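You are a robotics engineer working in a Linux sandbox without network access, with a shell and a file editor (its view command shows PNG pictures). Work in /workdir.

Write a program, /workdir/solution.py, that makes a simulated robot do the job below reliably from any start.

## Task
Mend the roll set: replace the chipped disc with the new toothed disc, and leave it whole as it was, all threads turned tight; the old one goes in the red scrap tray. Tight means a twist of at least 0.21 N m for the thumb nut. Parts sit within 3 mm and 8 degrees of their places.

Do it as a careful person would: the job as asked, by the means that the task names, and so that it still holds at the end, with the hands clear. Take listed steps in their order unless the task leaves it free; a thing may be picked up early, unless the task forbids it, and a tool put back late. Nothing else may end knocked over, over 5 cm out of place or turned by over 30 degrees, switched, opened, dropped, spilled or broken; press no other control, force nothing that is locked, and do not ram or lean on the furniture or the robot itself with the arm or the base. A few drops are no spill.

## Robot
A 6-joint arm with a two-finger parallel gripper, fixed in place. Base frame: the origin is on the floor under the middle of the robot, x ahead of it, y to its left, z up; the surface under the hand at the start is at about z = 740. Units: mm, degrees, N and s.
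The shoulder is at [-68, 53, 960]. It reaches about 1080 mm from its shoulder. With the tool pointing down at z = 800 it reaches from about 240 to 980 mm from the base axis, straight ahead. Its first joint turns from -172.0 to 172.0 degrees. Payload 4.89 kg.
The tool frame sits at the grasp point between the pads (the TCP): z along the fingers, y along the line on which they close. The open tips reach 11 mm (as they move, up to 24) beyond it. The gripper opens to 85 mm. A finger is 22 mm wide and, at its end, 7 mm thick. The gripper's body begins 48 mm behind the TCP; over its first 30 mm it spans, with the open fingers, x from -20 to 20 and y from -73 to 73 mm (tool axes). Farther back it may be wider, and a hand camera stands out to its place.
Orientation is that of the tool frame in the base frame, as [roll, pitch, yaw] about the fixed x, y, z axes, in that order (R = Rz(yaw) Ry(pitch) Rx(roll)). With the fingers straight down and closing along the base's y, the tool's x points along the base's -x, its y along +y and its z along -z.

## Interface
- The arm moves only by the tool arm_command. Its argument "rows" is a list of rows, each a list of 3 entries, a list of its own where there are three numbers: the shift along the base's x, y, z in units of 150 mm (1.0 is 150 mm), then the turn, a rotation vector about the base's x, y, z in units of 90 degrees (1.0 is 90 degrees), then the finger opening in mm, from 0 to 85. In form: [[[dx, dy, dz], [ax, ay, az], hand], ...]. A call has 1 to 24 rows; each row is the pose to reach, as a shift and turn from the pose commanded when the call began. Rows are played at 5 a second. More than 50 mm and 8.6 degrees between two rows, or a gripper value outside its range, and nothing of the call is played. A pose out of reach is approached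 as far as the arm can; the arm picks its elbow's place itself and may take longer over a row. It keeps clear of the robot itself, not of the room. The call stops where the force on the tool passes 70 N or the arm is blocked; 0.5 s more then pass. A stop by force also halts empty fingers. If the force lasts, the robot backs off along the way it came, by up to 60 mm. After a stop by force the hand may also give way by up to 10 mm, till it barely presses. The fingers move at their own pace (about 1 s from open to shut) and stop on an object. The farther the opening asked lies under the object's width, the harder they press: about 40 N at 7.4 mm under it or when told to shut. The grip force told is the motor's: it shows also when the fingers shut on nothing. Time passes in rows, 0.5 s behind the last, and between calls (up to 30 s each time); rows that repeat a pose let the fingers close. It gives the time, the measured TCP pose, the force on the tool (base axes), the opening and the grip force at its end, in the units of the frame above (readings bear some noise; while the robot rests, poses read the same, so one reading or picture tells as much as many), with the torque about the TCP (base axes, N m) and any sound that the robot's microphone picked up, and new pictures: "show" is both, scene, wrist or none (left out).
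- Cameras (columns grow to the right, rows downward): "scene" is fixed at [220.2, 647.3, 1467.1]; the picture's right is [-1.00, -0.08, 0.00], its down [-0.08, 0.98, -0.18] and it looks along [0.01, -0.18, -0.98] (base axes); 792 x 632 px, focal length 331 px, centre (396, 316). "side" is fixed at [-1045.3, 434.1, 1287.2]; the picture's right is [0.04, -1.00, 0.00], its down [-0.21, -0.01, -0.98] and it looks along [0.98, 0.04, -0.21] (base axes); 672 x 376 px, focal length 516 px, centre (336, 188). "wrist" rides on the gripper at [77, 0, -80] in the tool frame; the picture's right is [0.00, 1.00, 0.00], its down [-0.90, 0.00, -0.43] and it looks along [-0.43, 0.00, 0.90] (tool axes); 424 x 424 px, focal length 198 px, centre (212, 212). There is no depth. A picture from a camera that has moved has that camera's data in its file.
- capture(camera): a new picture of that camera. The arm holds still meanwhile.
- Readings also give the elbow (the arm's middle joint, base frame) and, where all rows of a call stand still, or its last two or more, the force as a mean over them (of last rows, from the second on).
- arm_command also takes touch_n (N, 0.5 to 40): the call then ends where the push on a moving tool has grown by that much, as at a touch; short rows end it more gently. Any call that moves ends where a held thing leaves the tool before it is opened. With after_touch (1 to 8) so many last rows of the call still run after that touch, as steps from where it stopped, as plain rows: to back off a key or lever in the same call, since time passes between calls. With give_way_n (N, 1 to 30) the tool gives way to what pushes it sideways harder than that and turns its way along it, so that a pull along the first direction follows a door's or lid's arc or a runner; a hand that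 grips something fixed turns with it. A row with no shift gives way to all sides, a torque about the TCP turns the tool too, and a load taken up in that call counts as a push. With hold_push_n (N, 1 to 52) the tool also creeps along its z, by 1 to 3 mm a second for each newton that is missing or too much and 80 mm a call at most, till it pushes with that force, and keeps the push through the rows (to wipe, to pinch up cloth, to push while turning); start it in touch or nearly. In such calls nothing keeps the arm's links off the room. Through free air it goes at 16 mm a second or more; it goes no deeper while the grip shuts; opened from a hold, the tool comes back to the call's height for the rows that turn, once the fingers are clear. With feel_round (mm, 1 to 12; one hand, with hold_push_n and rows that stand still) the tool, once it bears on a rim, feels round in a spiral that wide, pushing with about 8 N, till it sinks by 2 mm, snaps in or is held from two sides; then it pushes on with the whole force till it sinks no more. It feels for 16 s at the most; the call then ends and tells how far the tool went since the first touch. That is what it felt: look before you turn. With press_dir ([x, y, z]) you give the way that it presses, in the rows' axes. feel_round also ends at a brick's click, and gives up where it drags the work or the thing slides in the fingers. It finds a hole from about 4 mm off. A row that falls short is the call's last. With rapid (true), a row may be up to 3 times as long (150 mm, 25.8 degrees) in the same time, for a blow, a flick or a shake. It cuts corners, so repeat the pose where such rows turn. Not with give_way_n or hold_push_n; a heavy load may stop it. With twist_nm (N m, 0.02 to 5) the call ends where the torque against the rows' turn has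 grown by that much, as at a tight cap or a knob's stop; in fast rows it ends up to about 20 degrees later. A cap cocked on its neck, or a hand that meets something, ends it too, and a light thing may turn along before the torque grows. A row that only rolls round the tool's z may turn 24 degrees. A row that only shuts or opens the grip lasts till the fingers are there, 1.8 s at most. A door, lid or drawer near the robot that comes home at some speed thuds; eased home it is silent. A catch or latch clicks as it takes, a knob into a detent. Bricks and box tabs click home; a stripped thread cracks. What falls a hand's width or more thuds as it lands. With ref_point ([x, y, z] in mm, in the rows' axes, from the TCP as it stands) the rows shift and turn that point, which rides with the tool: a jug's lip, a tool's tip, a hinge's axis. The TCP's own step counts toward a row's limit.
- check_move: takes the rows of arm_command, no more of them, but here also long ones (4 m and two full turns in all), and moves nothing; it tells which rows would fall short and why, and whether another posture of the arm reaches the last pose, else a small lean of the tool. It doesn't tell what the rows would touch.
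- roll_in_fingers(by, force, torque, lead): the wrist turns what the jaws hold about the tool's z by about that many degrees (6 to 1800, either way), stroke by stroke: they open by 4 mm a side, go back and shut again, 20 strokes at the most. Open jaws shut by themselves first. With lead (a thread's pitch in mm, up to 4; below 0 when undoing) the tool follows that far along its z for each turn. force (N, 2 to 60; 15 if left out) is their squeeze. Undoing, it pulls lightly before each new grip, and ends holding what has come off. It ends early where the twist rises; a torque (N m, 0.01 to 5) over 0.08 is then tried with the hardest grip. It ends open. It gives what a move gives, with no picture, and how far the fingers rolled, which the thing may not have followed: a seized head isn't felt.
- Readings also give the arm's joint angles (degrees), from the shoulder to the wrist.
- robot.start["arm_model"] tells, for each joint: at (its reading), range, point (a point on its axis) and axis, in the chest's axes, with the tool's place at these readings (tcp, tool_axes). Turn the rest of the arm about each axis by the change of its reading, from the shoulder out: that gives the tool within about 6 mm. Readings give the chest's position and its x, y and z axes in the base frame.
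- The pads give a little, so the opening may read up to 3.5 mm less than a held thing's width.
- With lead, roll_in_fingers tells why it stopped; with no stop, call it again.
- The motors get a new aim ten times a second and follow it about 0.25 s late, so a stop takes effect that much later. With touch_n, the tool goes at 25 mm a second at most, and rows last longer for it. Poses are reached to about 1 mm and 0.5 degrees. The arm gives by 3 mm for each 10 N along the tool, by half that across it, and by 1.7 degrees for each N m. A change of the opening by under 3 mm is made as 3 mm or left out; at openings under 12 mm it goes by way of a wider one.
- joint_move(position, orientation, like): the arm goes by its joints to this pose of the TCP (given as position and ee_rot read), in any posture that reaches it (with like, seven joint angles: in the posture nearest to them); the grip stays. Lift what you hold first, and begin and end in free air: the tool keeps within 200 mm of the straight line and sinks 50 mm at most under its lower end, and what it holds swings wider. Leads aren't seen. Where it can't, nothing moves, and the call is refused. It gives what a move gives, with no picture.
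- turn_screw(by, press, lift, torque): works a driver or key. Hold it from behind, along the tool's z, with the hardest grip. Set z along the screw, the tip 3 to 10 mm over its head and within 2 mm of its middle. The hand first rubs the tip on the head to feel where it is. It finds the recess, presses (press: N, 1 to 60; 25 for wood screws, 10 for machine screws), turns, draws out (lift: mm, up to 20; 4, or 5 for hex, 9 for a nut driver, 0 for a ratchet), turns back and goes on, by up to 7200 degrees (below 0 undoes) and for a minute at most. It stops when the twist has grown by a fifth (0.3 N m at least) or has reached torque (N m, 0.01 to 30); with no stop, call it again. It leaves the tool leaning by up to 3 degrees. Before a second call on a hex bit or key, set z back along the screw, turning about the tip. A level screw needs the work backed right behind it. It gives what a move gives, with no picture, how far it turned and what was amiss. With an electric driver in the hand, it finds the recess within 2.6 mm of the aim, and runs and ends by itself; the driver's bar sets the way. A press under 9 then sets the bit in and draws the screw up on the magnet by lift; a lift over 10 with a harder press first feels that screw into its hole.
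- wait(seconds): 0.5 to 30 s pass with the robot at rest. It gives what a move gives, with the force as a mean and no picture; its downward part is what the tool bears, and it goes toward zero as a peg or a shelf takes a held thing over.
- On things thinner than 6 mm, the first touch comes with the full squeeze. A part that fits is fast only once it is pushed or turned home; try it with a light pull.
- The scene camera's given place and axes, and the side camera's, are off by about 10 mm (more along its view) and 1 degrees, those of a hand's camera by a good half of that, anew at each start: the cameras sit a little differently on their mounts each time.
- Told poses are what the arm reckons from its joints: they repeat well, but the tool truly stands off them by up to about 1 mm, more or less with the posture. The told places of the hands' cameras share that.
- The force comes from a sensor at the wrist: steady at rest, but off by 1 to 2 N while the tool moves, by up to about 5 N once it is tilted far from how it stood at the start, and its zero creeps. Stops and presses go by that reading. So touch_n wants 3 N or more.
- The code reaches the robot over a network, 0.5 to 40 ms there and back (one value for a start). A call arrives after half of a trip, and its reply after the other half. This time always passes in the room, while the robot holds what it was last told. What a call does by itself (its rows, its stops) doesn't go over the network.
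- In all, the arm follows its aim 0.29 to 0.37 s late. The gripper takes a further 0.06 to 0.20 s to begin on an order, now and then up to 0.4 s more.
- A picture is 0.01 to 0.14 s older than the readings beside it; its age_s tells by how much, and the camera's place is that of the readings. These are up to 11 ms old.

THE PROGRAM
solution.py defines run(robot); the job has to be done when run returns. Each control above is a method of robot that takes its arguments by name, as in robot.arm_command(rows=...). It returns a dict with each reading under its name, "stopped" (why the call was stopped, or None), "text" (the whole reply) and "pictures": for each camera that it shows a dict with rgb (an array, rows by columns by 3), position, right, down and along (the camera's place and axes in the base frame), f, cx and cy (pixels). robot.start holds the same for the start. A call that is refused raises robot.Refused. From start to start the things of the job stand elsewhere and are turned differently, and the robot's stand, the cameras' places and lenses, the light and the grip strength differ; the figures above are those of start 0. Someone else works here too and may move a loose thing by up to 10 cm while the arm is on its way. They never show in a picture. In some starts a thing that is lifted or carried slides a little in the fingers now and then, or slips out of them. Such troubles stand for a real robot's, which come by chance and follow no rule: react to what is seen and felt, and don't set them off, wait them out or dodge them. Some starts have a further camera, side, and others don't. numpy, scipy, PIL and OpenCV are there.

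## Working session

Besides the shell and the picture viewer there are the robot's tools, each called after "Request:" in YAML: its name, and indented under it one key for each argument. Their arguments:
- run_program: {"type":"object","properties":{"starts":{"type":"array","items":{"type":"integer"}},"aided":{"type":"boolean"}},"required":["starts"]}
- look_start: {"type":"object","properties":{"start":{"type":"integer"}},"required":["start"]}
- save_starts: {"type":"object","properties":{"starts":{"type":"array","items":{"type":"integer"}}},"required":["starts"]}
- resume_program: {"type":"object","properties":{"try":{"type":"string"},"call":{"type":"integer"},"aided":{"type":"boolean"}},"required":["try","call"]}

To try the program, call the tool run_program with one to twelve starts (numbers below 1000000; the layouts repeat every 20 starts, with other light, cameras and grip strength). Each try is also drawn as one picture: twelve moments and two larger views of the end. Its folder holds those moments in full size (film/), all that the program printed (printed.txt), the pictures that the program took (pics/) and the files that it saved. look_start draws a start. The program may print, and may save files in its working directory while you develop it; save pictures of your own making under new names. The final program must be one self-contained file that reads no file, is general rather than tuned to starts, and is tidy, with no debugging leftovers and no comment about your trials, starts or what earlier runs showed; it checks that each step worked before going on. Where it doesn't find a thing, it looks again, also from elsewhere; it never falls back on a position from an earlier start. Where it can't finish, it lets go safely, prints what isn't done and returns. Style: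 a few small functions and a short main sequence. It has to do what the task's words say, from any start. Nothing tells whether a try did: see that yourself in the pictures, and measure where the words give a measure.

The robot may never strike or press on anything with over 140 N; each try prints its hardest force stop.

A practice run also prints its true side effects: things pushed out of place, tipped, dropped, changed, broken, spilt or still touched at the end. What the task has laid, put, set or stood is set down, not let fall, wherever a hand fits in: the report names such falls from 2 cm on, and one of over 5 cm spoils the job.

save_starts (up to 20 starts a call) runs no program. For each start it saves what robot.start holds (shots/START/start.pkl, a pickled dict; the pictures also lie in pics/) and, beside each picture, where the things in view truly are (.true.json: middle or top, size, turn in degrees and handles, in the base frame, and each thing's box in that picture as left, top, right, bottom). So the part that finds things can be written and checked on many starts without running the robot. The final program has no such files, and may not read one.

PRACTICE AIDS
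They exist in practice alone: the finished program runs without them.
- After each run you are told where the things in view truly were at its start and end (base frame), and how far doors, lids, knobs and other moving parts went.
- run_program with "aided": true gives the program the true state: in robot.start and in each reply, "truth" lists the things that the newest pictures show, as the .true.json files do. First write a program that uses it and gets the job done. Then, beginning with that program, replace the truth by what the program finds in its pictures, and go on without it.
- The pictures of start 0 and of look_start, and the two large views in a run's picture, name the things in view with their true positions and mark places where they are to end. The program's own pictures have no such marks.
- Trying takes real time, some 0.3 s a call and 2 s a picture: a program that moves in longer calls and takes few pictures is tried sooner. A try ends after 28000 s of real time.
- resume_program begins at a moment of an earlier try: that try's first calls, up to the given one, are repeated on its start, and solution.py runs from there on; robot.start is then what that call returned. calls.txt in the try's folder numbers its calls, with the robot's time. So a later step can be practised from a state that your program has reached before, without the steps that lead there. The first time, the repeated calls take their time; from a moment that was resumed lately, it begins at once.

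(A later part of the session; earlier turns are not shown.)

```bash
cd /workdir; python3 -c "
import json,pickle
for s in range(20):
    d=pickle.load(open(f'shots/{s}/start.pkl','rb'))
    print('==',s,d['position'],d['ee_rot'],d['joint angles'],d['chest position'], {c:(p['rgb'].shape,p['f']) for c,p in d['pictures'].items()}, d['pictures']['scene']['position'])
    seen=set()
    for c in ['scene','wrist','side']:
        t=json.load(open(f'shots/{s}/pics/000_{c}.true.json'))
        for x in t['things']:
            k=(x['name'],tuple(x.get('centre',x.get('top'))))
            if k in seen: continue
            seen.add(k)
            print('   ',c,x['name'],x.get('centre',x.get('top')),x['size'],x['yaw'],x.get('tilt'),x.get('foot_top_z'))
"; python3 -c "import cv2,scipy,numpy;print(cv2.__version__,scipy.__version__,numpy.__version__)"; python3 -c "import matplotlib"; python3 -c "import mujoco"; python3 -c "import torch"; which gcc
```

```text
== 0 [128.6, 516.2, 1023.2] [-180.0, 0.0, -180.0] [67.5, 4.0, 0.0, 103.6, 107.6, 90.0, 67.5] [-0.1, -0.2, 960.0] {'scene': ((632, 792, 3), 331.0), 'wrist': ((424, 424, 3), 198.3), 'side': ((376, 672, 3), 516.5)} [ 220.2  647.3 1467.1]
    scene roll frame [584.0, 381.0, 792.0] [200.0, 90.0, 104.0] -14.0 0 [740.0, 844.0]
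    scene toothed disc [565.0, 386.0, 771.0] [47.0, 48.0, 10.0] -14.0 0 [766.0, 776.0]
    scene toothed disc [649.0, 651.0, 745.0] [47.0, 48.0, 10.0] -56.0 0 [740.0, 750.0]
    scene bearing plate [584.0, 381.0, 810.0] [184.0, 40.0, 26.0] -14.0 0 [797.0, 823.0]
    scene hand crank [558.0, 360.0, 842.0] [27.0, 80.0, 40.0] -14.0 3 [820.0, 865.0]
    scene thumb nut [511.0, 400.0, 814.0] [30.0, 30.0, 14.0] -14.0 0 [807.0, 821.0]
    scene thumb nut [658.0, 362.0, 814.0] [30.0, 30.0, 14.0] -14.0 0 [807.0, 821.0]
    scene chipped disc [604.0, 376.0, 781.0] [47.0, 48.0, 10.0] -4.0 0 [776.0, 786.0]
    scene red scrap tray [802.0, 464.0, 744.0] [124.0, 94.0] -19.0 None None
== 1 [511.4, 253.8, 1126.5] [-180.0, 0.0, -180.0] [14.3, 1.2, 0.0, 91.2, 92.3, 90.0, 14.3] [0.0, -0.1, 959.9] {'scene': ((632, 792, 3), 323.1), 'wrist': ((424, 424, 3), 198.3), 'side': ((376, 672, 3), 516.5)} [ 405.1  496.7 1468.2]
    scene roll frame [544.0, 613.0, 792.0] [200.0, 90.0, 104.0] -34.0 0 [740.0, 844.0]
    scene drive gear [527.0, 624.0, 761.0] [38.0, 39.0, 10.0] -34.0 0 [756.0, 766.0]
    scene drive gear [561.0, 602.0, 761.0] [38.0, 39.0, 10.0] -24.0 0 [756.0, 766.0]
    scene toothed disc [527.0, 624.0, 771.0] [47.0, 48.0, 10.0] -34.0 0 [766.0, 776.0]
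    scene toothed disc [468.0, 799.0, 745.0] [47.0, 48.0, 10.0] 121.0 0 [740.0, 750.0]
    scene toothed disc [527.0, 624.0, 791.0] [47.0, 48.0, 10.0] -34.0 0 [786.0, 796.0]
    scene bearing plate [544.0, 613.0, 810.0] [184.0, 40.0, 26.0] -34.0 0 [797.0, 823.0]
    scene hand crank [512.0, 601.0, 842.0] [27.0, 80.0, 40.0] -34.0 3 [820.0, 865.0]
    scene thumb nut [481.0, 655.0, 814.0] [30.0, 30.0, 14.0] -34.0 0 [807.0, 821.0]
    scene thumb nut [607.0, 571.0, 814.0] [30.0, 30.0, 14.0] -34.0 0 [807.0, 821.0]
    scene chipped disc [561.0, 602.0, 781.0] [47.0, 48.0, 10.0] -24.0 0 [776.0, 786.0]
    scene red scrap tray [675.0, 429.0, 744.0] [124.0, 94.0] -27.0 None None
== 2 [208.7, 535.2, 1053.7] [180.0, 0.0, 180.0] [60.5, 7.7, 0.0, 94.9, 102.6, 90.0, 60.6] [0.1, -0.1, 959.8] {'scene': ((632, 792, 3), 327.9), 'wrist': ((424, 424, 3), 198.3), 'side': ((376, 672, 3), 516.5)} [ 224.9  649.8 1467.7]
    scene roll frame [357.0, 520.0, 792.0] [200.0, 90.0, 104.0] 14.0 0 [740.0, 844.0]
    scene drive gear [338.0, 516.0, 761.0] [38.0, 39.0, 10.0] 14.0 0 [756.0, 766.0]
    scene drive gear [377.0, 525.0, 761.0] [38.0, 39.0, 10.0] 24.0 0 [756.0, 766.0]
    scene toothed disc [338.0, 516.0, 771.0] [47.0, 48.0, 10.0] 14.0 0 [766.0, 776.0]
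    scene spacing collar [338.0, 516.0, 781.0] [28.0, 28.0, 10.0] 14.0 0 [776.0, 786.0]
    scene toothed disc [322.0, 716.0, 745.0] [47.0, 48.0, 10.0] 43.0 0 [740.0, 750.0]
    scene toothed disc [338.0, 516.0, 791.0] [47.0, 48.0, 10.0] 14.0 0 [786.0, 796.0]
    scene bearing plate [357.0, 520.0, 810.0] [184.0, 40.0, 26.0] 14.0 0 [797.0, 823.0]
    scene hand crank [344.0, 489.0, 842.0] [27.0, 80.0, 40.0] 14.0 3 [820.0, 865.0]
    scene thumb nut [284.0, 502.0, 814.0] [30.0, 30.0, 14.0] 14.0 0 [807.0, 821.0]
    scene thumb nut [431.0, 538.0, 814.0] [30.0, 30.0, 14.0] 14.0 0 [807.0, 821.0]
    scene chipped disc [377.0, 525.0, 781.0] [47.0, 48.0, 10.0] 24.0 0 [776.0, 786.0]
    scene red scrap tray [617.0, 263.0, 744.0] [124.0, 94.0] -10.0 None None
== 3 [521.6, 204.4, 1117.3] [-180.0, 0.0, 180.0] [8.5, -0.6, 0.0, 94.3, 93.7, 90.0, 8.5] [0.1, -0.1, 960.0] {'scene': ((632, 792, 3), 343.9), 'wrist': ((424, 424, 3), 198.3), 'side': ((376, 672, 3), 516.5)} [ 225.8  494.  1469.4]
    scene roll frame [527.0, 541.0, 792.0] [200.0, 90.0, 104.0] -9.0 0 [740.0, 844.0]
    scene drive gear [507.0, 544.0, 761.0] [38.0, 39.0, 10.0] -9.0 0 [756.0, 766.0]
    scene drive gear [547.0, 539.0, 761.0] [38.0, 39.0, 10.0] 1.0 0 [756.0, 766.0]
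    scene toothed disc [507.0, 544.0, 771.0] [47.0, 48.0, 10.0] -9.0 0 [766.0, 776.0]
    scene toothed disc [345.0, 514.0, 745.0] [47.0, 48.0, 10.0] 152.0 0 [740.0, 750.0]
    scene bearing plate [527.0, 541.0, 810.0] [184.0, 40.0, 26.0] -9.0 0 [797.0, 823.0]
    scene hand crank [503.0, 517.0, 842.0] [27.0, 80.0, 40.0] -8.0 3 [820.0, 865.0]
    scene thumb nut [452.0, 553.0, 814.0] [30.0, 30.0, 14.0] -9.0 0 [807.0, 821.0]
    scene thumb nut [602.0, 530.0, 814.0] [30.0, 30.0, 14.0] -9.0 0 [807.0, 821.0]
    scene chipped disc [547.0, 539.0, 781.0] [47.0, 48.0, 10.0] 1.0 0 [776.0, 786.0]
    scene red scrap tray [666.0, 373.0, 744.0] [124.0, 94.0] -12.0 None None
    scene scrap tray [666.0, 373.0, 752.0] [130.0, 100.0, 25.0] -12.0 0 [740.0, 765.0]
== 4 [593.4, 108.6, 1039.3] [179.9, -0.1, 179.9] [-2.8, 6.6, 0.0, 98.2, 104.7, 89.9, -2.7] [0.2, -0.2, 960.0] {'scene': ((632, 792, 3), 272.8), 'wrist': ((424, 424, 3), 198.3), 'side': ((376, 672, 3), 516.5)} [ 398.9  495.5 1467.6]
    scene roll frame [502.0, 648.0, 792.0] [200.0, 90.0, 104.0] -42.0 0 [740.0, 844.0]
    scene drive gear [487.0, 661.0, 761.0] [38.0, 39.0, 10.0] -42.0 0 [756.0, 766.0]
    scene drive gear [517.0, 635.0, 761.0] [38.0, 39.0, 10.0] -32.0 0 [756.0, 766.0]
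    scene toothed disc [487.0, 661.0, 771.0] [47.0, 48.0, 10.0] -42.0 0 [766.0, 776.0]
    scene spacing collar [517.0, 635.0, 771.0] [28.0, 28.0, 10.0] -32.0 0 [766.0, 776.0]
    scene spacing collar [487.0, 661.0, 781.0] [28.0, 28.0, 10.0] -42.0 0 [776.0, 786.0]
    scene toothed disc [354.0, 563.0, 745.0] [47.0, 48.0, 10.0] 69.0 0 [740.0, 750.0]
    scene toothed disc [487.0, 661.0, 791.0] [47.0, 48.0, 10.0] -42.0 0 [786.0, 796.0]
    scene spacing collar [517.0, 635.0, 791.0] [28.0, 28.0, 10.0] -32.0 0 [786.0, 796.0]
    scene bearing plate [502.0, 648.0, 810.0] [184.0, 40.0, 26.0] -42.0 0 [797.0, 823.0]
    scene hand crank [469.0, 641.0, 842.0] [27.0, 80.0, 40.0] -42.0 3 [820.0, 865.0]
    scene thumb nut [445.0, 699.0, 814.0] [30.0, 30.0, 14.0] -42.0 0 [807.0, 821.0]
    scene thumb nut [559.0, 598.0, 814.0] [30.0, 30.0, 14.0] -42.0 0 [807.0, 821.0]
    scene chipped disc [517.0, 635.0, 781.0] [47.0, 48.0, 10.0] -32.0 0 [776.0, 786.0]
    scene red scrap tray [597.0, 454.0, 744.0] [124.0, 94.0] -40.0 None None
== 5 [98.8, 430.8, 1030.6] [-180.0, 0.0, -180.0] [66.8, -8.9, 0.0, 114.8, 105.9, 90.0, 66.8] [-0.0, 0.1, 960.0] {'scene': ((632, 792, 3), 341.8), 'wrist': ((424, 424, 3), 198.3), 'side': ((376, 672, 3), 516.5)} [ 395.1  647.2 1467.9]
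    scene roll frame [427.0, 606.0, 792.0] [200.0, 90.0, 104.0] -77.0 0 [740.0, 844.0]
    scene drive gear [423.0, 626.0, 761.0] [38.0, 39.0, 10.0] -77.0 0 [756.0, 766.0]
    scene drive gear [432.0, 587.0, 761.0] [38.0, 39.0, 10.0] -67.0 0 [756.0, 766.0]
    scene toothed disc [423.0, 626.0, 771.0] [47.0, 48.0, 10.0] -77.0 0 [766.0, 776.0]
    scene spacing collar [423.0, 626.0, 781.0] [28.0, 28.0, 10.0] -77.0 0 [776.0, 786.0]
    scene toothed disc [239.0, 585.0, 745.0] [47.0, 48.0, 10.0] 96.0 0 [740.0, 750.0]
    scene toothed disc [423.0, 626.0, 791.0] [47.0, 48.0, 10.0] -77.0 0 [786.0, 796.0]
    scene spacing collar [432.0, 587.0, 791.0] [28.0, 28.0, 10.0] -67.0 0 [786.0, 796.0]
    scene bearing plate [427.0, 606.0, 810.0] [184.0, 40.0, 26.0] -77.0 0 [797.0, 823.0]
    scene hand crank [396.0, 619.0, 842.0] [27.0, 80.0, 40.0] -77.0 3 [820.0, 865.0]
    scene thumb nut [410.0, 680.0, 814.0] [30.0, 30.0, 14.0] -77.0 0 [807.0, 821.0]
    scene thumb nut [445.0, 532.0, 814.0] [30.0, 30.0, 14.0] -77.0 0 [807.0, 821.0]
    scene chipped disc [432.0, 587.0, 781.0] [47.0, 48.0, 10.0] -67.0 0 [776.0, 786.0]
    scene red scrap tray [605.0, 473.0, 744.0] [124.0, 94.0] -36.0 None None
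== 6 [107.6, 607.2, 1040.3] [180.0, 0.0, 180.0] [72.8, 15.3, 0.0, 87.6, 102.9, 90.0, 72.9] [0.1, 0.2, 960.1] {'scene': ((632, 792, 3), 279.3), 'wrist': ((424, 424, 3), 198.3), 'side': ((376, 672, 3), 516.5)} [ 398.9  504.8 1467.7]
    scene roll frame [384.0, 387.0, 792.0] [200.0, 90.0, 104.0] -25.0 0 [740.0, 844.0]
    scene drive gear [366.0, 395.0, 761.0] [38.0, 39.0, 10.0] -25.0 0 [756.0, 766.0]
    scene drive gear [402.0, 378.0, 761.0] [38.0, 39.0, 10.0] -15.0 0 [756.0, 766.0]
    scene toothed disc [366.0, 395.0, 771.0] [47.0, 48.0, 10.0] -25.0 0 [766.0, 776.0]
    scene spacing collar [366.0, 395.0, 781.0] [28.0, 28.0, 10.0] -25.0 0 [776.0, 786.0]
    scene toothed disc [275.0, 656.0, 745.0] [47.0, 48.0, 10.0] 87.0 0 [740.0, 750.0]
    scene toothed disc [366.0, 395.0, 791.0] [47.0, 48.0, 10.0] -25.0 0 [786.0, 796.0]
    scene bearing plate [384.0, 387.0, 810.0] [184.0, 40.0, 26.0] -25.0 0 [797.0, 823.0]
    scene hand crank [354.0, 370.0, 842.0] [27.0, 80.0, 40.0] -25.0 3 [820.0, 865.0]
    scene thumb nut [315.0, 419.0, 814.0] [30.0, 30.0, 14.0] -25.0 0 [807.0, 821.0]
    scene thumb nut [453.0, 355.0, 814.0] [30.0, 30.0, 14.0] -25.0 0 [807.0, 821.0]
    scene chipped disc [402.0, 378.0, 781.0] [47.0, 48.0, 10.0] -15.0 0 [776.0, 786.0]
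    scene red scrap tray [728.0, 518.0, 744.0] [124.0, 94.0] -48.0 None None
== 7 [263.3, 419.3, 1025.4] [179.9, 0.1, -180.0] [47.4, -3.8, 0.0, 111.1, 107.4, 90.0, 47.4] [-0.1, 0.1, 960.0] {'scene': ((632, 792, 3), 307.1), 'wrist': ((424, 424, 3), 198.3), 'side': ((376, 672, 3), 516.5)} [ 398.2  498.8 1307. ]
    scene roll frame [509.0, 599.0, 792.0] [200.0, 90.0, 104.0] -85.0 0 [740.0, 844.0]
    scene drive gear [507.0, 619.0, 761.0] [38.0, 39.0, 10.0] -85.0 0 [756.0, 766.0]
    scene drive gear [510.0, 580.0, 761.0] [38.0, 39.0, 10.0] -75.0 0 [756.0, 766.0]
    scene toothed disc [507.0, 619.0, 771.0] [47.0, 48.0, 10.0] -85.0 0 [766.0, 776.0]
    scene spacing collar [510.0, 580.0, 771.0] [28.0, 28.0, 10.0] -75.0 0 [766.0, 776.0]
    scene spacing collar [507.0, 619.0, 781.0] [28.0, 28.0, 10.0] -85.0 0 [776.0, 786.0]
    scene toothed disc [351.0, 457.0, 745.0] [47.0, 48.0, 10.0] -60.0 0 [740.0, 750.0]
    scene toothed disc [507.0, 619.0, 791.0] [47.0, 48.0, 10.0] -85.0 0 [786.0, 796.0]
    scene spacing collar [510.0, 579.0, 791.0] [28.0, 28.0, 10.0] -75.0 0 [786.0, 796.0]
    scene bearing plate [509.0, 599.0, 810.0] [184.0, 40.0, 26.0] -85.0 0 [797.0, 823.0]
    scene hand crank [480.0, 617.0, 842.0] [27.0, 80.0, 40.0] -85.0 3 [820.0, 865.0]
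    scene thumb nut [503.0, 675.0, 814.0] [30.0, 30.0, 14.0] -85.0 0 [807.0, 821.0]
    scene thumb nut [515.0, 524.0, 814.0] [30.0, 30.0, 14.0] -85.0 0 [807.0, 821.0]
    scene chipped disc [510.0, 579.0, 781.0] [47.0, 48.0, 10.0] -75.0 0 [776.0, 786.0]
    scene red scrap tray [629.0, 388.0, 744.0] [124.0, 94.0] -48.0 None None
== 8 [528.3, 91.9, 1102.1] [-180.0, 0.0, 180.0] [-5.2, -4.3, 0.0, 100.1, 95.8, 90.0, -5.2] [0.0, 0.1, 960.0] {'scene': ((632, 792, 3), 265.4), 'wrist': ((424, 424, 3), 198.3), 'side': ((376, 672, 3), 516.5)} [ 404.8  641.1 1310.7]
    scene roll frame [560.0, 532.0, 792.0] [200.0, 90.0, 104.0] -89.0 0 [740.0, 844.0]
    scene drive gear [560.0, 552.0, 761.0] [38.0, 39.0, 10.0] -89.0 0 [756.0, 766.0]
    scene drive gear [561.0, 512.0, 761.0] [38.0, 39.0, 10.0] -79.0 0 [756.0, 766.0]
    scene toothed disc [560.0, 552.0, 771.0] [47.0, 48.0, 10.0] -89.0 0 [766.0, 776.0]
    scene spacing collar [561.0, 512.0, 771.0] [28.0, 28.0, 10.0] -79.0 0 [766.0, 776.0]
    scene spacing collar [560.0, 552.0, 781.0] [28.0, 28.0, 10.0] -89.0 0 [776.0, 786.0]
    scene toothed disc [377.0, 629.0, 745.0] [47.0, 48.0, 10.0] -90.0 0 [740.0, 750.0]
    scene toothed disc [560.0, 552.0, 791.0] [47.0, 48.0, 10.0] -89.0 0 [786.0, 796.0]
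    scene spacing collar [561.0, 512.0, 791.0] [28.0, 28.0, 10.0] -79.0 0 [786.0, 796.0]
    scene bearing plate [560.0, 532.0, 810.0] [184.0, 40.0, 26.0] -89.0 0 [797.0, 823.0]
    scene hand crank [532.0, 551.0, 842.0] [27.0, 80.0, 40.0] -89.0 3 [820.0, 865.0]
    scene thumb nut [558.0, 608.0, 814.0] [30.0, 30.0, 14.0] -89.0 0 [807.0, 821.0]
    scene thumb nut [562.0, 456.0, 814.0] [30.0, 30.0, 14.0] -89.0 0 [807.0, 821.0]
    scene chipped disc [561.0, 512.0, 781.0] [47.0, 48.0, 10.0] -79.0 0 [776.0, 786.0]
    scene red scrap tray [716.0, 390.0, 744.0] [124.0, 94.0] -25.0 None None
== 9 [504.0, 281.6, 1116.6] [180.0, 0.0, -180.0] [17.6, 2.3, 0.0, 91.5, 93.8, 90.0, 17.6] [-0.0, -0.1, 960.1] {'scene': ((632, 792, 3), 383.7), 'wrist': ((424, 424, 3), 198.3), 'side': ((376, 672, 3), 516.5)} [ 226.6  497.5 1469.2]
    scene roll frame [539.0, 318.0, 792.0] [200.0, 90.0, 104.0] -33.0 0 [740.0, 844.0]
    scene drive gear [522.0, 329.0, 761.0] [38.0, 39.0, 10.0] -33.0 0 [756.0, 766.0]
    scene drive gear [556.0, 307.0, 761.0] [38.0, 39.0, 10.0] -23.0 0 [756.0, 766.0]
    scene toothed disc [522.0, 329.0, 771.0] [47.0, 48.0, 10.0] -33.0 0 [766.0, 776.0]
    scene spacing collar [522.0, 329.0, 781.0] [28.0, 28.0, 10.0] -33.0 0 [776.0, 786.0]
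    scene toothed disc [334.0, 546.0, 745.0] [47.0, 48.0, 10.0] 77.0 0 [740.0, 750.0]
    scene toothed disc [522.0, 329.0, 791.0] [47.0, 48.0, 10.0] -33.0 0 [786.0, 796.0]
    scene bearing plate [539.0, 318.0, 810.0] [184.0, 40.0, 26.0] -33.0 0 [797.0, 823.0]
    scene hand crank [508.0, 306.0, 842.0] [27.0, 80.0, 40.0] -33.0 3 [820.0, 865.0]
    scene thumb nut [475.0, 359.0, 814.0] [30.0, 30.0, 14.0] -33.0 0 [807.0, 821.0]
    scene thumb nut [603.0, 277.0, 814.0] [30.0, 30.0, 14.0] -33.0 0 [807.0, 821.0]
    scene chipped disc [556.0, 307.0, 781.0] [47.0, 48.0, 10.0] -23.0 0 [776.0, 786.0]
    scene red scrap tray [683.0, 436.0, 744.0] [124.0, 94.0] -46.0 None None
    scene scrap tray [683.0, 436.0, 752.0] [130.0, 100.0, 25.0] -46.0 0 [740.0, 765.0]
== 10 [431.5, 387.2, 1087.1] [180.0, 0.1, -179.9] [31.7, 4.2, 0.0, 93.9, 98.1, 90.0, 31.7] [-0.0, -0.1, 959.8] {'scene': ((632, 792, 3), 368.1), 'wrist': ((424, 424, 3), 198.3), 'side': ((376, 672, 3), 516.5)} [  52.6 -488.1 1313. ]
    scene roll frame [557.0, 503.0, 792.0] [200.0, 90.0, 104.0] -43.0 0 [740.0, 844.0]
    scene drive gear [543.0, 517.0, 761.0] [38.0, 39.0, 10.0] -43.0 0 [756.0, 766.0]
    scene drive gear [572.0, 490.0, 761.0] [38.0, 39.0, 10.0] -33.0 0 [756.0, 766.0]
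    scene toothed disc [543.0, 517.0, 771.0] [47.0, 48.0, 10.0] -43.0 0 [766.0, 776.0]
    scene spacing collar [572.0, 490.0, 771.0] [28.0, 28.0, 10.0] -33.0 0 [766.0, 776.0]
    scene spacing collar [543.0, 517.0, 781.0] [28.0, 28.0, 10.0] -43.0 0 [776.0, 786.0]
    scene toothed disc [460.0, 675.0, 745.0] [47.0, 48.0, 10.0] -166.0 0 [740.0, 750.0]
    scene toothed disc [543.0, 517.0, 791.0] [47.0, 48.0, 10.0] -43.0 0 [786.0, 796.0]
    scene spacing collar [572.0, 489.0, 791.0] [28.0, 28.0, 10.0] -33.0 0 [786.0, 796.0]
    scene bearing plate [557.0, 503.0, 810.0] [184.0, 40.0, 26.0] -43.0 0 [797.0, 823.0]
    scene hand crank [524.0, 496.0, 842.0] [27.0, 80.0, 40.0] -42.0 3 [820.0, 865.0]
    scene thumb nut [501.0, 554.0, 814.0] [30.0, 30.0, 14.0] -43.0 0 [807.0, 821.0]
    scene thumb nut [613.0, 452.0, 814.0] [30.0, 30.0, 14.0] -43.0 0 [807.0, 821.0]
    scene chipped disc [572.0, 489.0, 781.0] [47.0, 48.0, 10.0] -33.0 0 [776.0, 786.0]
    scene red scrap tray [825.0, 458.0, 744.0] [124.0, 94.0] -77.0 None None
== 11 [615.5, 131.9, 1078.3] [-180.0, 0.1, 180.0] [-0.2, 9.1, 0.0, 89.7, 98.8, 90.0, -0.3] [0.2, -0.0, 960.1] {'scene': ((632, 792, 3), 322.4), 'wrist': ((424, 424, 3), 198.3), 'side': ((376, 672, 3), 516.5)} [  56.6 -637.5 1476.5]
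    scene roll frame [598.0, 460.0, 792.0] [200.0, 90.0, 104.0] -57.0 0 [740.0, 844.0]
    scene drive gear [588.0, 477.0, 761.0] [38.0, 39.0, 10.0] -57.0 0 [756.0, 766.0]
    scene drive gear [609.0, 443.0, 761.0] [38.0, 39.0, 10.0] -47.0 0 [756.0, 766.0]
    scene toothed disc [588.0, 477.0, 771.0] [47.0, 48.0, 10.0] -57.0 0 [766.0, 776.0]
    scene spacing collar [588.0, 477.0, 781.0] [28.0, 28.0, 10.0] -57.0 0 [776.0, 786.0]
    scene toothed disc [372.0, 414.0, 745.0] [47.0, 48.0, 10.0] -104.0 0 [740.0, 750.0]
    scene toothed disc [588.0, 477.0, 791.0] [47.0, 48.0, 10.0] -57.0 0 [786.0, 796.0]
    scene spacing collar [609.0, 443.0, 791.0] [28.0, 28.0, 10.0] -47.0 0 [786.0, 796.0]
    scene bearing plate [598.0, 460.0, 810.0] [184.0, 40.0, 26.0] -57.0 0 [797.0, 823.0]
    scene hand crank [565.0, 462.0, 842.0] [27.0, 80.0, 40.0] -57.0 3 [820.0, 865.0]
    scene thumb nut [557.0, 524.0, 814.0] [30.0, 30.0, 14.0] -57.0 0 [807.0, 821.0]
    scene thumb nut [640.0, 396.0, 814.0] [30.0, 30.0, 14.0] -57.0 0 [807.0, 821.0]
    scene chipped disc [609.0, 443.0, 781.0] [47.0, 48.0, 10.0] -47.0 0 [776.0, 786.0]
    scene red scrap tray [871.0, 374.0, 744.0] [124.0, 94.0] -24.0 None None
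== 12 [16.6, 622.3, 1032.9] [-180.0, 0.0, 180.0] [81.6, 17.5, 0.0, 85.9, 103.4, 90.0, 81.5] [-0.1, 0.2, 960.1] {'scene': ((632, 792, 3), 269.6), 'wrist': ((424, 424, 3), 198.3), 'side': ((376, 672, 3), 516.5)} [ 396.6  502.3 1467.5]
    scene roll frame [425.0, 535.0, 792.0] [200.0, 90.0, 104.0] -35.0 0 [740.0, 844.0]
    scene drive gear [409.0, 547.0, 761.0] [38.0, 39.0, 10.0] -35.0 0 [756.0, 766.0]
    scene drive gear [442.0, 524.0, 761.0] [38.0, 39.0, 10.0] -25.0 0 [756.0, 766.0]
    scene toothed disc [409.0, 547.0, 771.0] [47.0, 48.0, 10.0] -35.0 0 [766.0, 776.0]
    scene spacing collar [409.0, 547.0, 781.0] [28.0, 28.0, 10.0] -35.0 0 [776.0, 786.0]
    scene toothed disc [309.0, 727.0, 745.0] [47.0, 48.0, 10.0] -69.0 0 [740.0, 750.0]
    scene toothed disc [409.0, 547.0, 791.0] [47.0, 48.0, 10.0] -35.0 0 [786.0, 796.0]
    scene bearing plate [425.0, 535.0, 810.0] [184.0, 40.0, 26.0] -35.0 0 [797.0, 823.0]
    scene hand crank [393.0, 524.0, 842.0] [27.0, 80.0, 40.0] -35.0 3 [820.0, 865.0]
    scene thumb nut [363.0, 579.0, 814.0] [30.0, 30.0, 14.0] -35.0 0 [807.0, 821.0]
    scene thumb nut [488.0, 492.0, 814.0] [30.0, 30.0, 14.0] -35.0 0 [807.0, 821.0]
    scene chipped disc [442.0, 524.0, 781.0] [47.0, 48.0, 10.0] -25.0 0 [776.0, 786.0]
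    scene red scrap tray [648.0, 396.0, 744.0] [124.0, 94.0] -57.0 None None
== 13 [339.6, 421.6, 1087.5] [-179.9, 0.0, -180.0] [41.1, 0.0, 0.0, 98.1, 98.0, 90.1, 41.1] [0.1, 0.0, 960.0] {'scene': ((632, 792, 3), 359.0), 'wrist': ((424, 424, 3), 198.3), 'side': ((376, 672, 3), 516.5)} [  57.9 -489.4 1314.6]
    scene roll frame [507.0, 477.0, 792.0] [200.0, 90.0, 104.0] -53.0 0 [740.0, 844.0]
    scene drive gear [495.0, 493.0, 761.0] [38.0, 39.0, 10.0] -53.0 0 [756.0, 766.0]
    scene drive gear [519.0, 461.0, 761.0] [38.0, 39.0, 10.0] -43.0 0 [756.0, 766.0]
    scene toothed disc [495.0, 493.0, 771.0] [47.0, 48.0, 10.0] -53.0 0 [766.0, 776.0]
    scene toothed disc [433.0, 859.0, 745.0] [47.0, 48.0, 10.0] 89.0 0 [740.0, 750.0]
    scene toothed disc [495.0, 493.0, 791.0] [47.0, 48.0, 10.0] -53.0 0 [786.0, 796.0]
    scene bearing plate [507.0, 477.0, 810.0] [184.0, 40.0, 26.0] -53.0 0 [797.0, 823.0]
    scene hand crank [473.0, 476.0, 842.0] [27.0, 80.0, 40.0] -53.0 3 [820.0, 865.0]
    scene thumb nut [461.0, 537.0, 814.0] [30.0, 30.0, 14.0] -53.0 0 [807.0, 821.0]
    scene thumb nut [553.0, 416.0, 814.0] [30.0, 30.0, 14.0] -53.0 0 [807.0, 821.0]
    scene chipped disc [519.0, 461.0, 781.0] [47.0, 48.0, 10.0] -43.0 0 [776.0, 786.0]
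    scene red scrap tray [713.0, 325.0, 744.0] [124.0, 94.0] -31.0 None None
== 14 [549.3, 110.9, 1098.8] [-180.0, 0.0, -180.0] [-2.7, -0.8, 0.0, 97.3, 96.5, 90.0, -2.7] [-0.0, -0.0, 959.9] {'scene': ((632, 792, 3), 265.4), 'wrist': ((424, 424, 3), 198.3), 'side': ((376, 672, 3), 516.5)} [ 225.5  495.8 1468.6]
    scene roll frame [361.0, 528.0, 792.0] [200.0, 90.0, 104.0] -100.0 0 [740.0, 844.0]
    scene drive gear [365.0, 548.0, 761.0] [38.0, 39.0, 10.0] -100.0 0 [756.0, 766.0]
    scene drive gear [358.0, 508.0, 761.0] [38.0, 39.0, 10.0] -90.0 0 [756.0, 766.0]
    scene toothed disc [365.0, 548.0, 771.0] [47.0, 48.0, 10.0] -100.0 0 [766.0, 776.0]
    scene spacing collar [358.0, 508.0, 771.0] [28.0, 28.0, 10.0] -90.0 0 [766.0, 776.0]
    scene toothed disc [151.0, 780.0, 745.0] [47.0, 48.0, 10.0] -30.0 0 [740.0, 750.0]
    scene toothed disc [365.0, 548.0, 791.0] [47.0, 48.0, 10.0] -100.0 0 [786.0, 796.0]
    scene spacing collar [358.0, 508.0, 791.0] [28.0, 28.0, 10.0] -90.0 0 [786.0, 796.0]
    scene bearing plate [361.0, 528.0, 810.0] [184.0, 40.0, 26.0] -100.0 0 [797.0, 823.0]
    scene hand crank [338.0, 552.0, 842.0] [27.0, 80.0, 40.0] -100.0 3 [820.0, 865.0]
    scene thumb nut [374.0, 603.0, 814.0] [30.0, 30.0, 14.0] -100.0 0 [807.0, 821.0]
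    scene thumb nut [348.0, 453.0, 814.0] [30.0, 30.0, 14.0] -100.0 0 [807.0, 821.0]
    scene chipped disc [358.0, 508.0, 781.0] [47.0, 48.0, 10.0] -90.0 0 [776.0, 786.0]
    scene red scrap tray [597.0, 407.0, 744.0] [124.0, 94.0] -41.0 None None
== 15 [311.6, 438.5, 1019.4] [180.0, -0.1, -180.0] [44.8, 2.1, 0.0, 106.2, 108.2, 90.0, 44.8] [0.0, 0.1, 960.0] {'scene': ((632, 792, 3), 265.4), 'wrist': ((424, 424, 3), 198.3), 'side': ((376, 672, 3), 516.5)} [ 404.5  652.8 1467.8]
    scene roll frame [448.0, 651.0, 792.0] [200.0, 90.0, 104.0] -63.0 0 [740.0, 844.0]
    scene drive gear [439.0, 669.0, 761.0] [38.0, 39.0, 10.0] -63.0 0 [756.0, 766.0]
    scene drive gear [457.0, 633.0, 761.0] [38.0, 39.0, 10.0] -53.0 0 [756.0, 766.0]
    scene toothed disc [439.0, 669.0, 771.0] [47.0, 48.0, 10.0] -63.0 0 [766.0, 776.0]
    scene spacing collar [439.0, 669.0, 781.0] [28.0, 28.0, 10.0] -63.0 0 [776.0, 786.0]
    scene toothed disc [259.0, 801.0, 745.0] [47.0, 48.0, 10.0] 178.0 0 [740.0, 750.0]
    scene toothed disc [439.0, 669.0, 791.0] [47.0, 48.0, 10.0] -63.0 0 [786.0, 796.0]
    scene bearing plate [448.0, 651.0, 810.0] [184.0, 40.0, 26.0] -63.0 0 [797.0, 823.0]
    scene hand crank [414.0, 656.0, 842.0] [27.0, 80.0, 40.0] -63.0 3 [820.0, 865.0]
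    scene thumb nut [413.0, 719.0, 814.0] [30.0, 30.0, 14.0] -63.0 0 [807.0, 821.0]
    scene thumb nut [482.0, 583.0, 814.0] [30.0, 30.0, 14.0] -63.0 0 [807.0, 821.0]
    scene chipped disc [457.0, 633.0, 781.0] [47.0, 48.0, 10.0] -53.0 0 [776.0, 786.0]
    scene red scrap tray [559.0, 350.0, 744.0] [124.0, 94.0] -82.0 None None
    scene scrap tray [559.0, 350.0, 752.0] [130.0, 100.0, 25.0] -82.0 0 [740.0, 765.0]
== 16 [516.9, -128.1, 1053.1] [180.0, 0.0, 179.9] [-32.1, -3.6, 0.0, 106.7, 103.2, 90.0, -31.9] [-0.1, 0.1, 959.9] {'scene': ((632, 792, 3), 336.3), 'wrist': ((424, 424, 3), 198.3), 'side': ((376, 672, 3), 516.5)} [  60.8  493.1 1314.6]
    scene roll frame [672.0, 192.0, 792.0] [200.0, 90.0, 104.0] -89.0 0 [740.0, 844.0]
    scene drive gear [671.0, 212.0, 761.0] [38.0, 39.0, 10.0] -89.0 0 [756.0, 766.0]
    scene drive gear [672.0, 172.0, 761.0] [38.0, 39.0, 10.0] -79.0 0 [756.0, 766.0]
    scene toothed disc [671.0, 212.0, 771.0] [47.0, 48.0, 10.0] -89.0 0 [766.0, 776.0]
    scene toothed disc [524.0, 231.0, 745.0] [47.0, 48.0, 10.0] -179.0 0 [740.0, 750.0]
    scene toothed disc [671.0, 212.0, 791.0] [47.0, 48.0, 10.0] -89.0 0 [786.0, 796.0]
    scene bearing plate [672.0, 192.0, 810.0] [184.0, 40.0, 26.0] -89.0 0 [797.0, 823.0]
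    scene hand crank [644.0, 212.0, 842.0] [27.0, 80.0, 40.0] -89.0 3 [820.0, 865.0]
    scene thumb nut [671.0, 268.0, 814.0] [30.0, 30.0, 14.0] -89.0 0 [807.0, 821.0]
    scene thumb nut [672.0, 116.0, 814.0] [30.0, 30.0, 14.0] -89.0 0 [807.0, 821.0]
    scene chipped disc [672.0, 172.0, 781.0] [47.0, 48.0, 10.0] -79.0 0 [776.0, 786.0]
    scene red scrap tray [555.0, -8.0, 744.0] [124.0, 94.0] -113.0 None None
    scene scrap tray [555.0, -8.0, 752.0] [130.0, 100.0, 25.0] -113.0 0 [740.0, 765.0]
== 17 [548.7, 111.8, 1034.8] [180.0, 0.0, -180.0] [-2.6, 0.8, 0.0, 105.2, 106.0, 90.0, -2.6] [0.1, 0.0, 960.0] {'scene': ((632, 792, 3), 310.1), 'wrist': ((424, 424, 3), 198.3), 'side': ((376, 672, 3), 516.5)} [ 224.7  644.2 1468.8]
    scene roll frame [436.0, 426.0, 792.0] [200.0, 90.0, 104.0] 13.0 0 [740.0, 844.0]
    scene drive gear [416.0, 422.0, 761.0] [38.0, 39.0, 10.0] 13.0 0 [756.0, 766.0]
    scene drive gear [455.0, 431.0, 761.0] [38.0, 39.0, 10.0] 23.0 0 [756.0, 766.0]
    scene toothed disc [416.0, 422.0, 771.0] [47.0, 48.0, 10.0] 13.0 0 [766.0, 776.0]
    scene toothed disc [351.0, 615.0, 745.0] [47.0, 48.0, 10.0] 138.0 0 [740.0, 750.0]
    scene toothed disc [416.0, 422.0, 791.0] [47.0, 48.0, 10.0] 13.0 0 [786.0, 796.0]
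    scene bearing plate [436.0, 426.0, 810.0] [184.0, 40.0, 26.0] 13.0 0 [797.0, 823.0]
    scene hand crank [423.0, 395.0, 842.0] [27.0, 80.0, 40.0] 13.0 3 [820.0, 865.0]
    scene thumb nut [362.0, 409.0, 814.0] [30.0, 30.0, 14.0] 13.0 0 [807.0, 821.0]
    scene thumb nut [510.0, 444.0, 814.0] [30.0, 30.0, 14.0] 13.0 0 [807.0, 821.0]
    scene chipped disc [455.0, 431.0, 781.0] [47.0, 48.0, 10.0] 23.0 0 [776.0, 786.0]
    scene red scrap tray [568.0, 270.0, 744.0] [124.0, 94.0] -75.0 None None
    scene scrap tray [568.0, 270.0, 752.0] [130.0, 100.0, 25.0] -75.0 0 [740.0, 765.0]
== 18 [554.7, 193.9, 1070.0] [-180.0, 0.0, 180.0] [6.8, 3.9, 0.0, 96.7, 100.6, 90.0, 6.8] [0.1, -0.1, 960.1] {'scene': ((632, 792, 3), 318.3), 'wrist': ((424, 424, 3), 198.3), 'side': ((376, 672, 3), 481.4)} [ 407.9  643.7 1310.9]
    scene roll frame [580.0, 448.0, 792.0] [200.0, 90.0, 104.0] -5.0 0 [740.0, 844.0]
    scene drive gear [560.0, 450.0, 761.0] [38.0, 39.0, 10.0] -5.0 0 [756.0, 766.0]
    scene drive gear [600.0, 446.0, 761.0] [38.0, 39.0, 10.0] 5.0 0 [756.0, 766.0]
    scene toothed disc [560.0, 450.0, 771.0] [47.0, 48.0, 10.0] -5.0 0 [766.0, 776.0]
    scene spacing collar [600.0, 446.0, 771.0] [28.0, 28.0, 10.0] 5.0 0 [766.0, 776.0]
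    scene spacing collar [560.0, 450.0, 781.0] [28.0, 28.0, 10.0] -5.0 0 [776.0, 786.0]
    scene toothed disc [480.0, 598.0, 745.0] [47.0, 48.0, 10.0] -113.0 0 [740.0, 750.0]
    scene toothed disc [560.0, 450.0, 791.0] [47.0, 48.0, 10.0] -5.0 0 [786.0, 796.0]
    scene spacing collar [600.0, 446.0, 791.0] [28.0, 28.0, 10.0] 5.0 0 [786.0, 796.0]
    scene bearing plate [580.0, 448.0, 810.0] [184.0, 40.0, 26.0] -5.0 0 [797.0, 823.0]
    scene hand crank [558.0, 422.0, 842.0] [27.0, 80.0, 40.0] -5.0 3 [820.0, 865.0]
    scene thumb nut [505.0, 455.0, 814.0] [30.0, 30.0, 14.0] -5.0 0 [807.0, 821.0]
    scene thumb nut [656.0, 441.0, 814.0] [30.0, 30.0, 14.0] -5.0 0 [807.0, 821.0]
    scene chipped disc [600.0, 446.0, 781.0] [47.0, 48.0, 10.0] 5.0 0 [776.0, 786.0]
    scene red scrap tray [727.0, 295.0, 744.0] [124.0, 94.0] -27.0 None None
    scene scrap tray [727.0, 295.0, 752.0] [130.0, 100.0, 25.0] -27.0 0 [740.0, 765.0]
== 19 [424.8, 294.0, 1127.1] [-180.0, 0.0, 180.0] [22.3, -5.8, 0.0, 97.8, 92.0, 90.0, 22.3] [-0.1, 0.0, 960.0] {'scene': ((632, 792, 3), 349.0), 'wrist': ((424, 424, 3), 198.3), 'side': ((376, 672, 3), 516.5)} [ 397.3  495.7 1467.7]
    scene roll frame [474.0, 377.0, 792.0] [200.0, 90.0, 104.0] -128.0 0 [740.0, 844.0]
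    scene drive gear [486.0, 393.0, 761.0] [38.0, 39.0, 10.0] -128.0 0 [756.0, 766.0]
    scene drive gear [462.0, 361.0, 761.0] [38.0, 39.0, 10.0] -118.0 0 [756.0, 766.0]
    scene toothed disc [486.0, 393.0, 771.0] [47.0, 48.0, 10.0] -128.0 0 [766.0, 776.0]
    scene toothed disc [341.0, 619.0, 745.0] [47.0, 48.0, 10.0] -32.0 0 [740.0, 750.0]
    scene toothed disc [486.0, 393.0, 791.0] [47.0, 48.0, 10.0] -128.0 0 [786.0, 796.0]
    scene bearing plate [474.0, 377.0, 810.0] [184.0, 40.0, 26.0] -128.0 0 [797.0, 823.0]
    scene hand crank [465.0, 409.0, 842.0] [27.0, 80.0, 40.0] -128.0 3 [820.0, 865.0]
    scene thumb nut [520.0, 437.0, 814.0] [30.0, 30.0, 14.0] -128.0 0 [807.0, 821.0]
    scene thumb nut [428.0, 316.0, 814.0] [30.0, 30.0, 14.0] -128.0 0 [807.0, 821.0]
    scene chipped disc [462.0, 361.0, 781.0] [47.0, 48.0, 10.0] -118.0 0 [776.0, 786.0]
    scene red scrap tray [762.0, 365.0, 744.0] [124.0, 94.0] -15.0 None None
4.12.0 1.16.1 2.3.5Traceback (most recent call last):
  File "<string>", line 1, in <module>
    import matplotlib
ModuleNotFoundError: No module named 'matplotlib'
Traceback (most recent call last):
  File "<string>", line 1, in <module>
    import torch
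ModuleNotFoundError: No module named 'torch'
which: no gcc in (/usr/local/sbin:/usr/local/bin:/usr/sbin:/usr/bin:/sbin:/bin)
```

```bash
cd /workdir; mkdir -p v; python3 -c "
import pickle,cv2,numpy as np
for g in range(0,20,6):
    ims=[]
    for s in range(g,min(g+6,20)):
        d=pickle.load(open(f'shots/{s}/start.pkl','rb'))
        im=d['pictures']['scene']['rgb'][:,:,::-1].copy()
        cv2.putText(im,str(s),(10,30),0,1,(0,255,255),2)
        ims.append(im)
    while len(ims)<6: ims.append(ims[0]*0)
    cv2.imwrite(f'v/sc{g}.jpg',cv2.resize(np.vstack([np.hstack(ims[:3]),np.hstack(ims[3:])]),None,fx=.8,fy=.8,interpolation=cv2.INTER_AREA))
"
```

```text
(no output)
```

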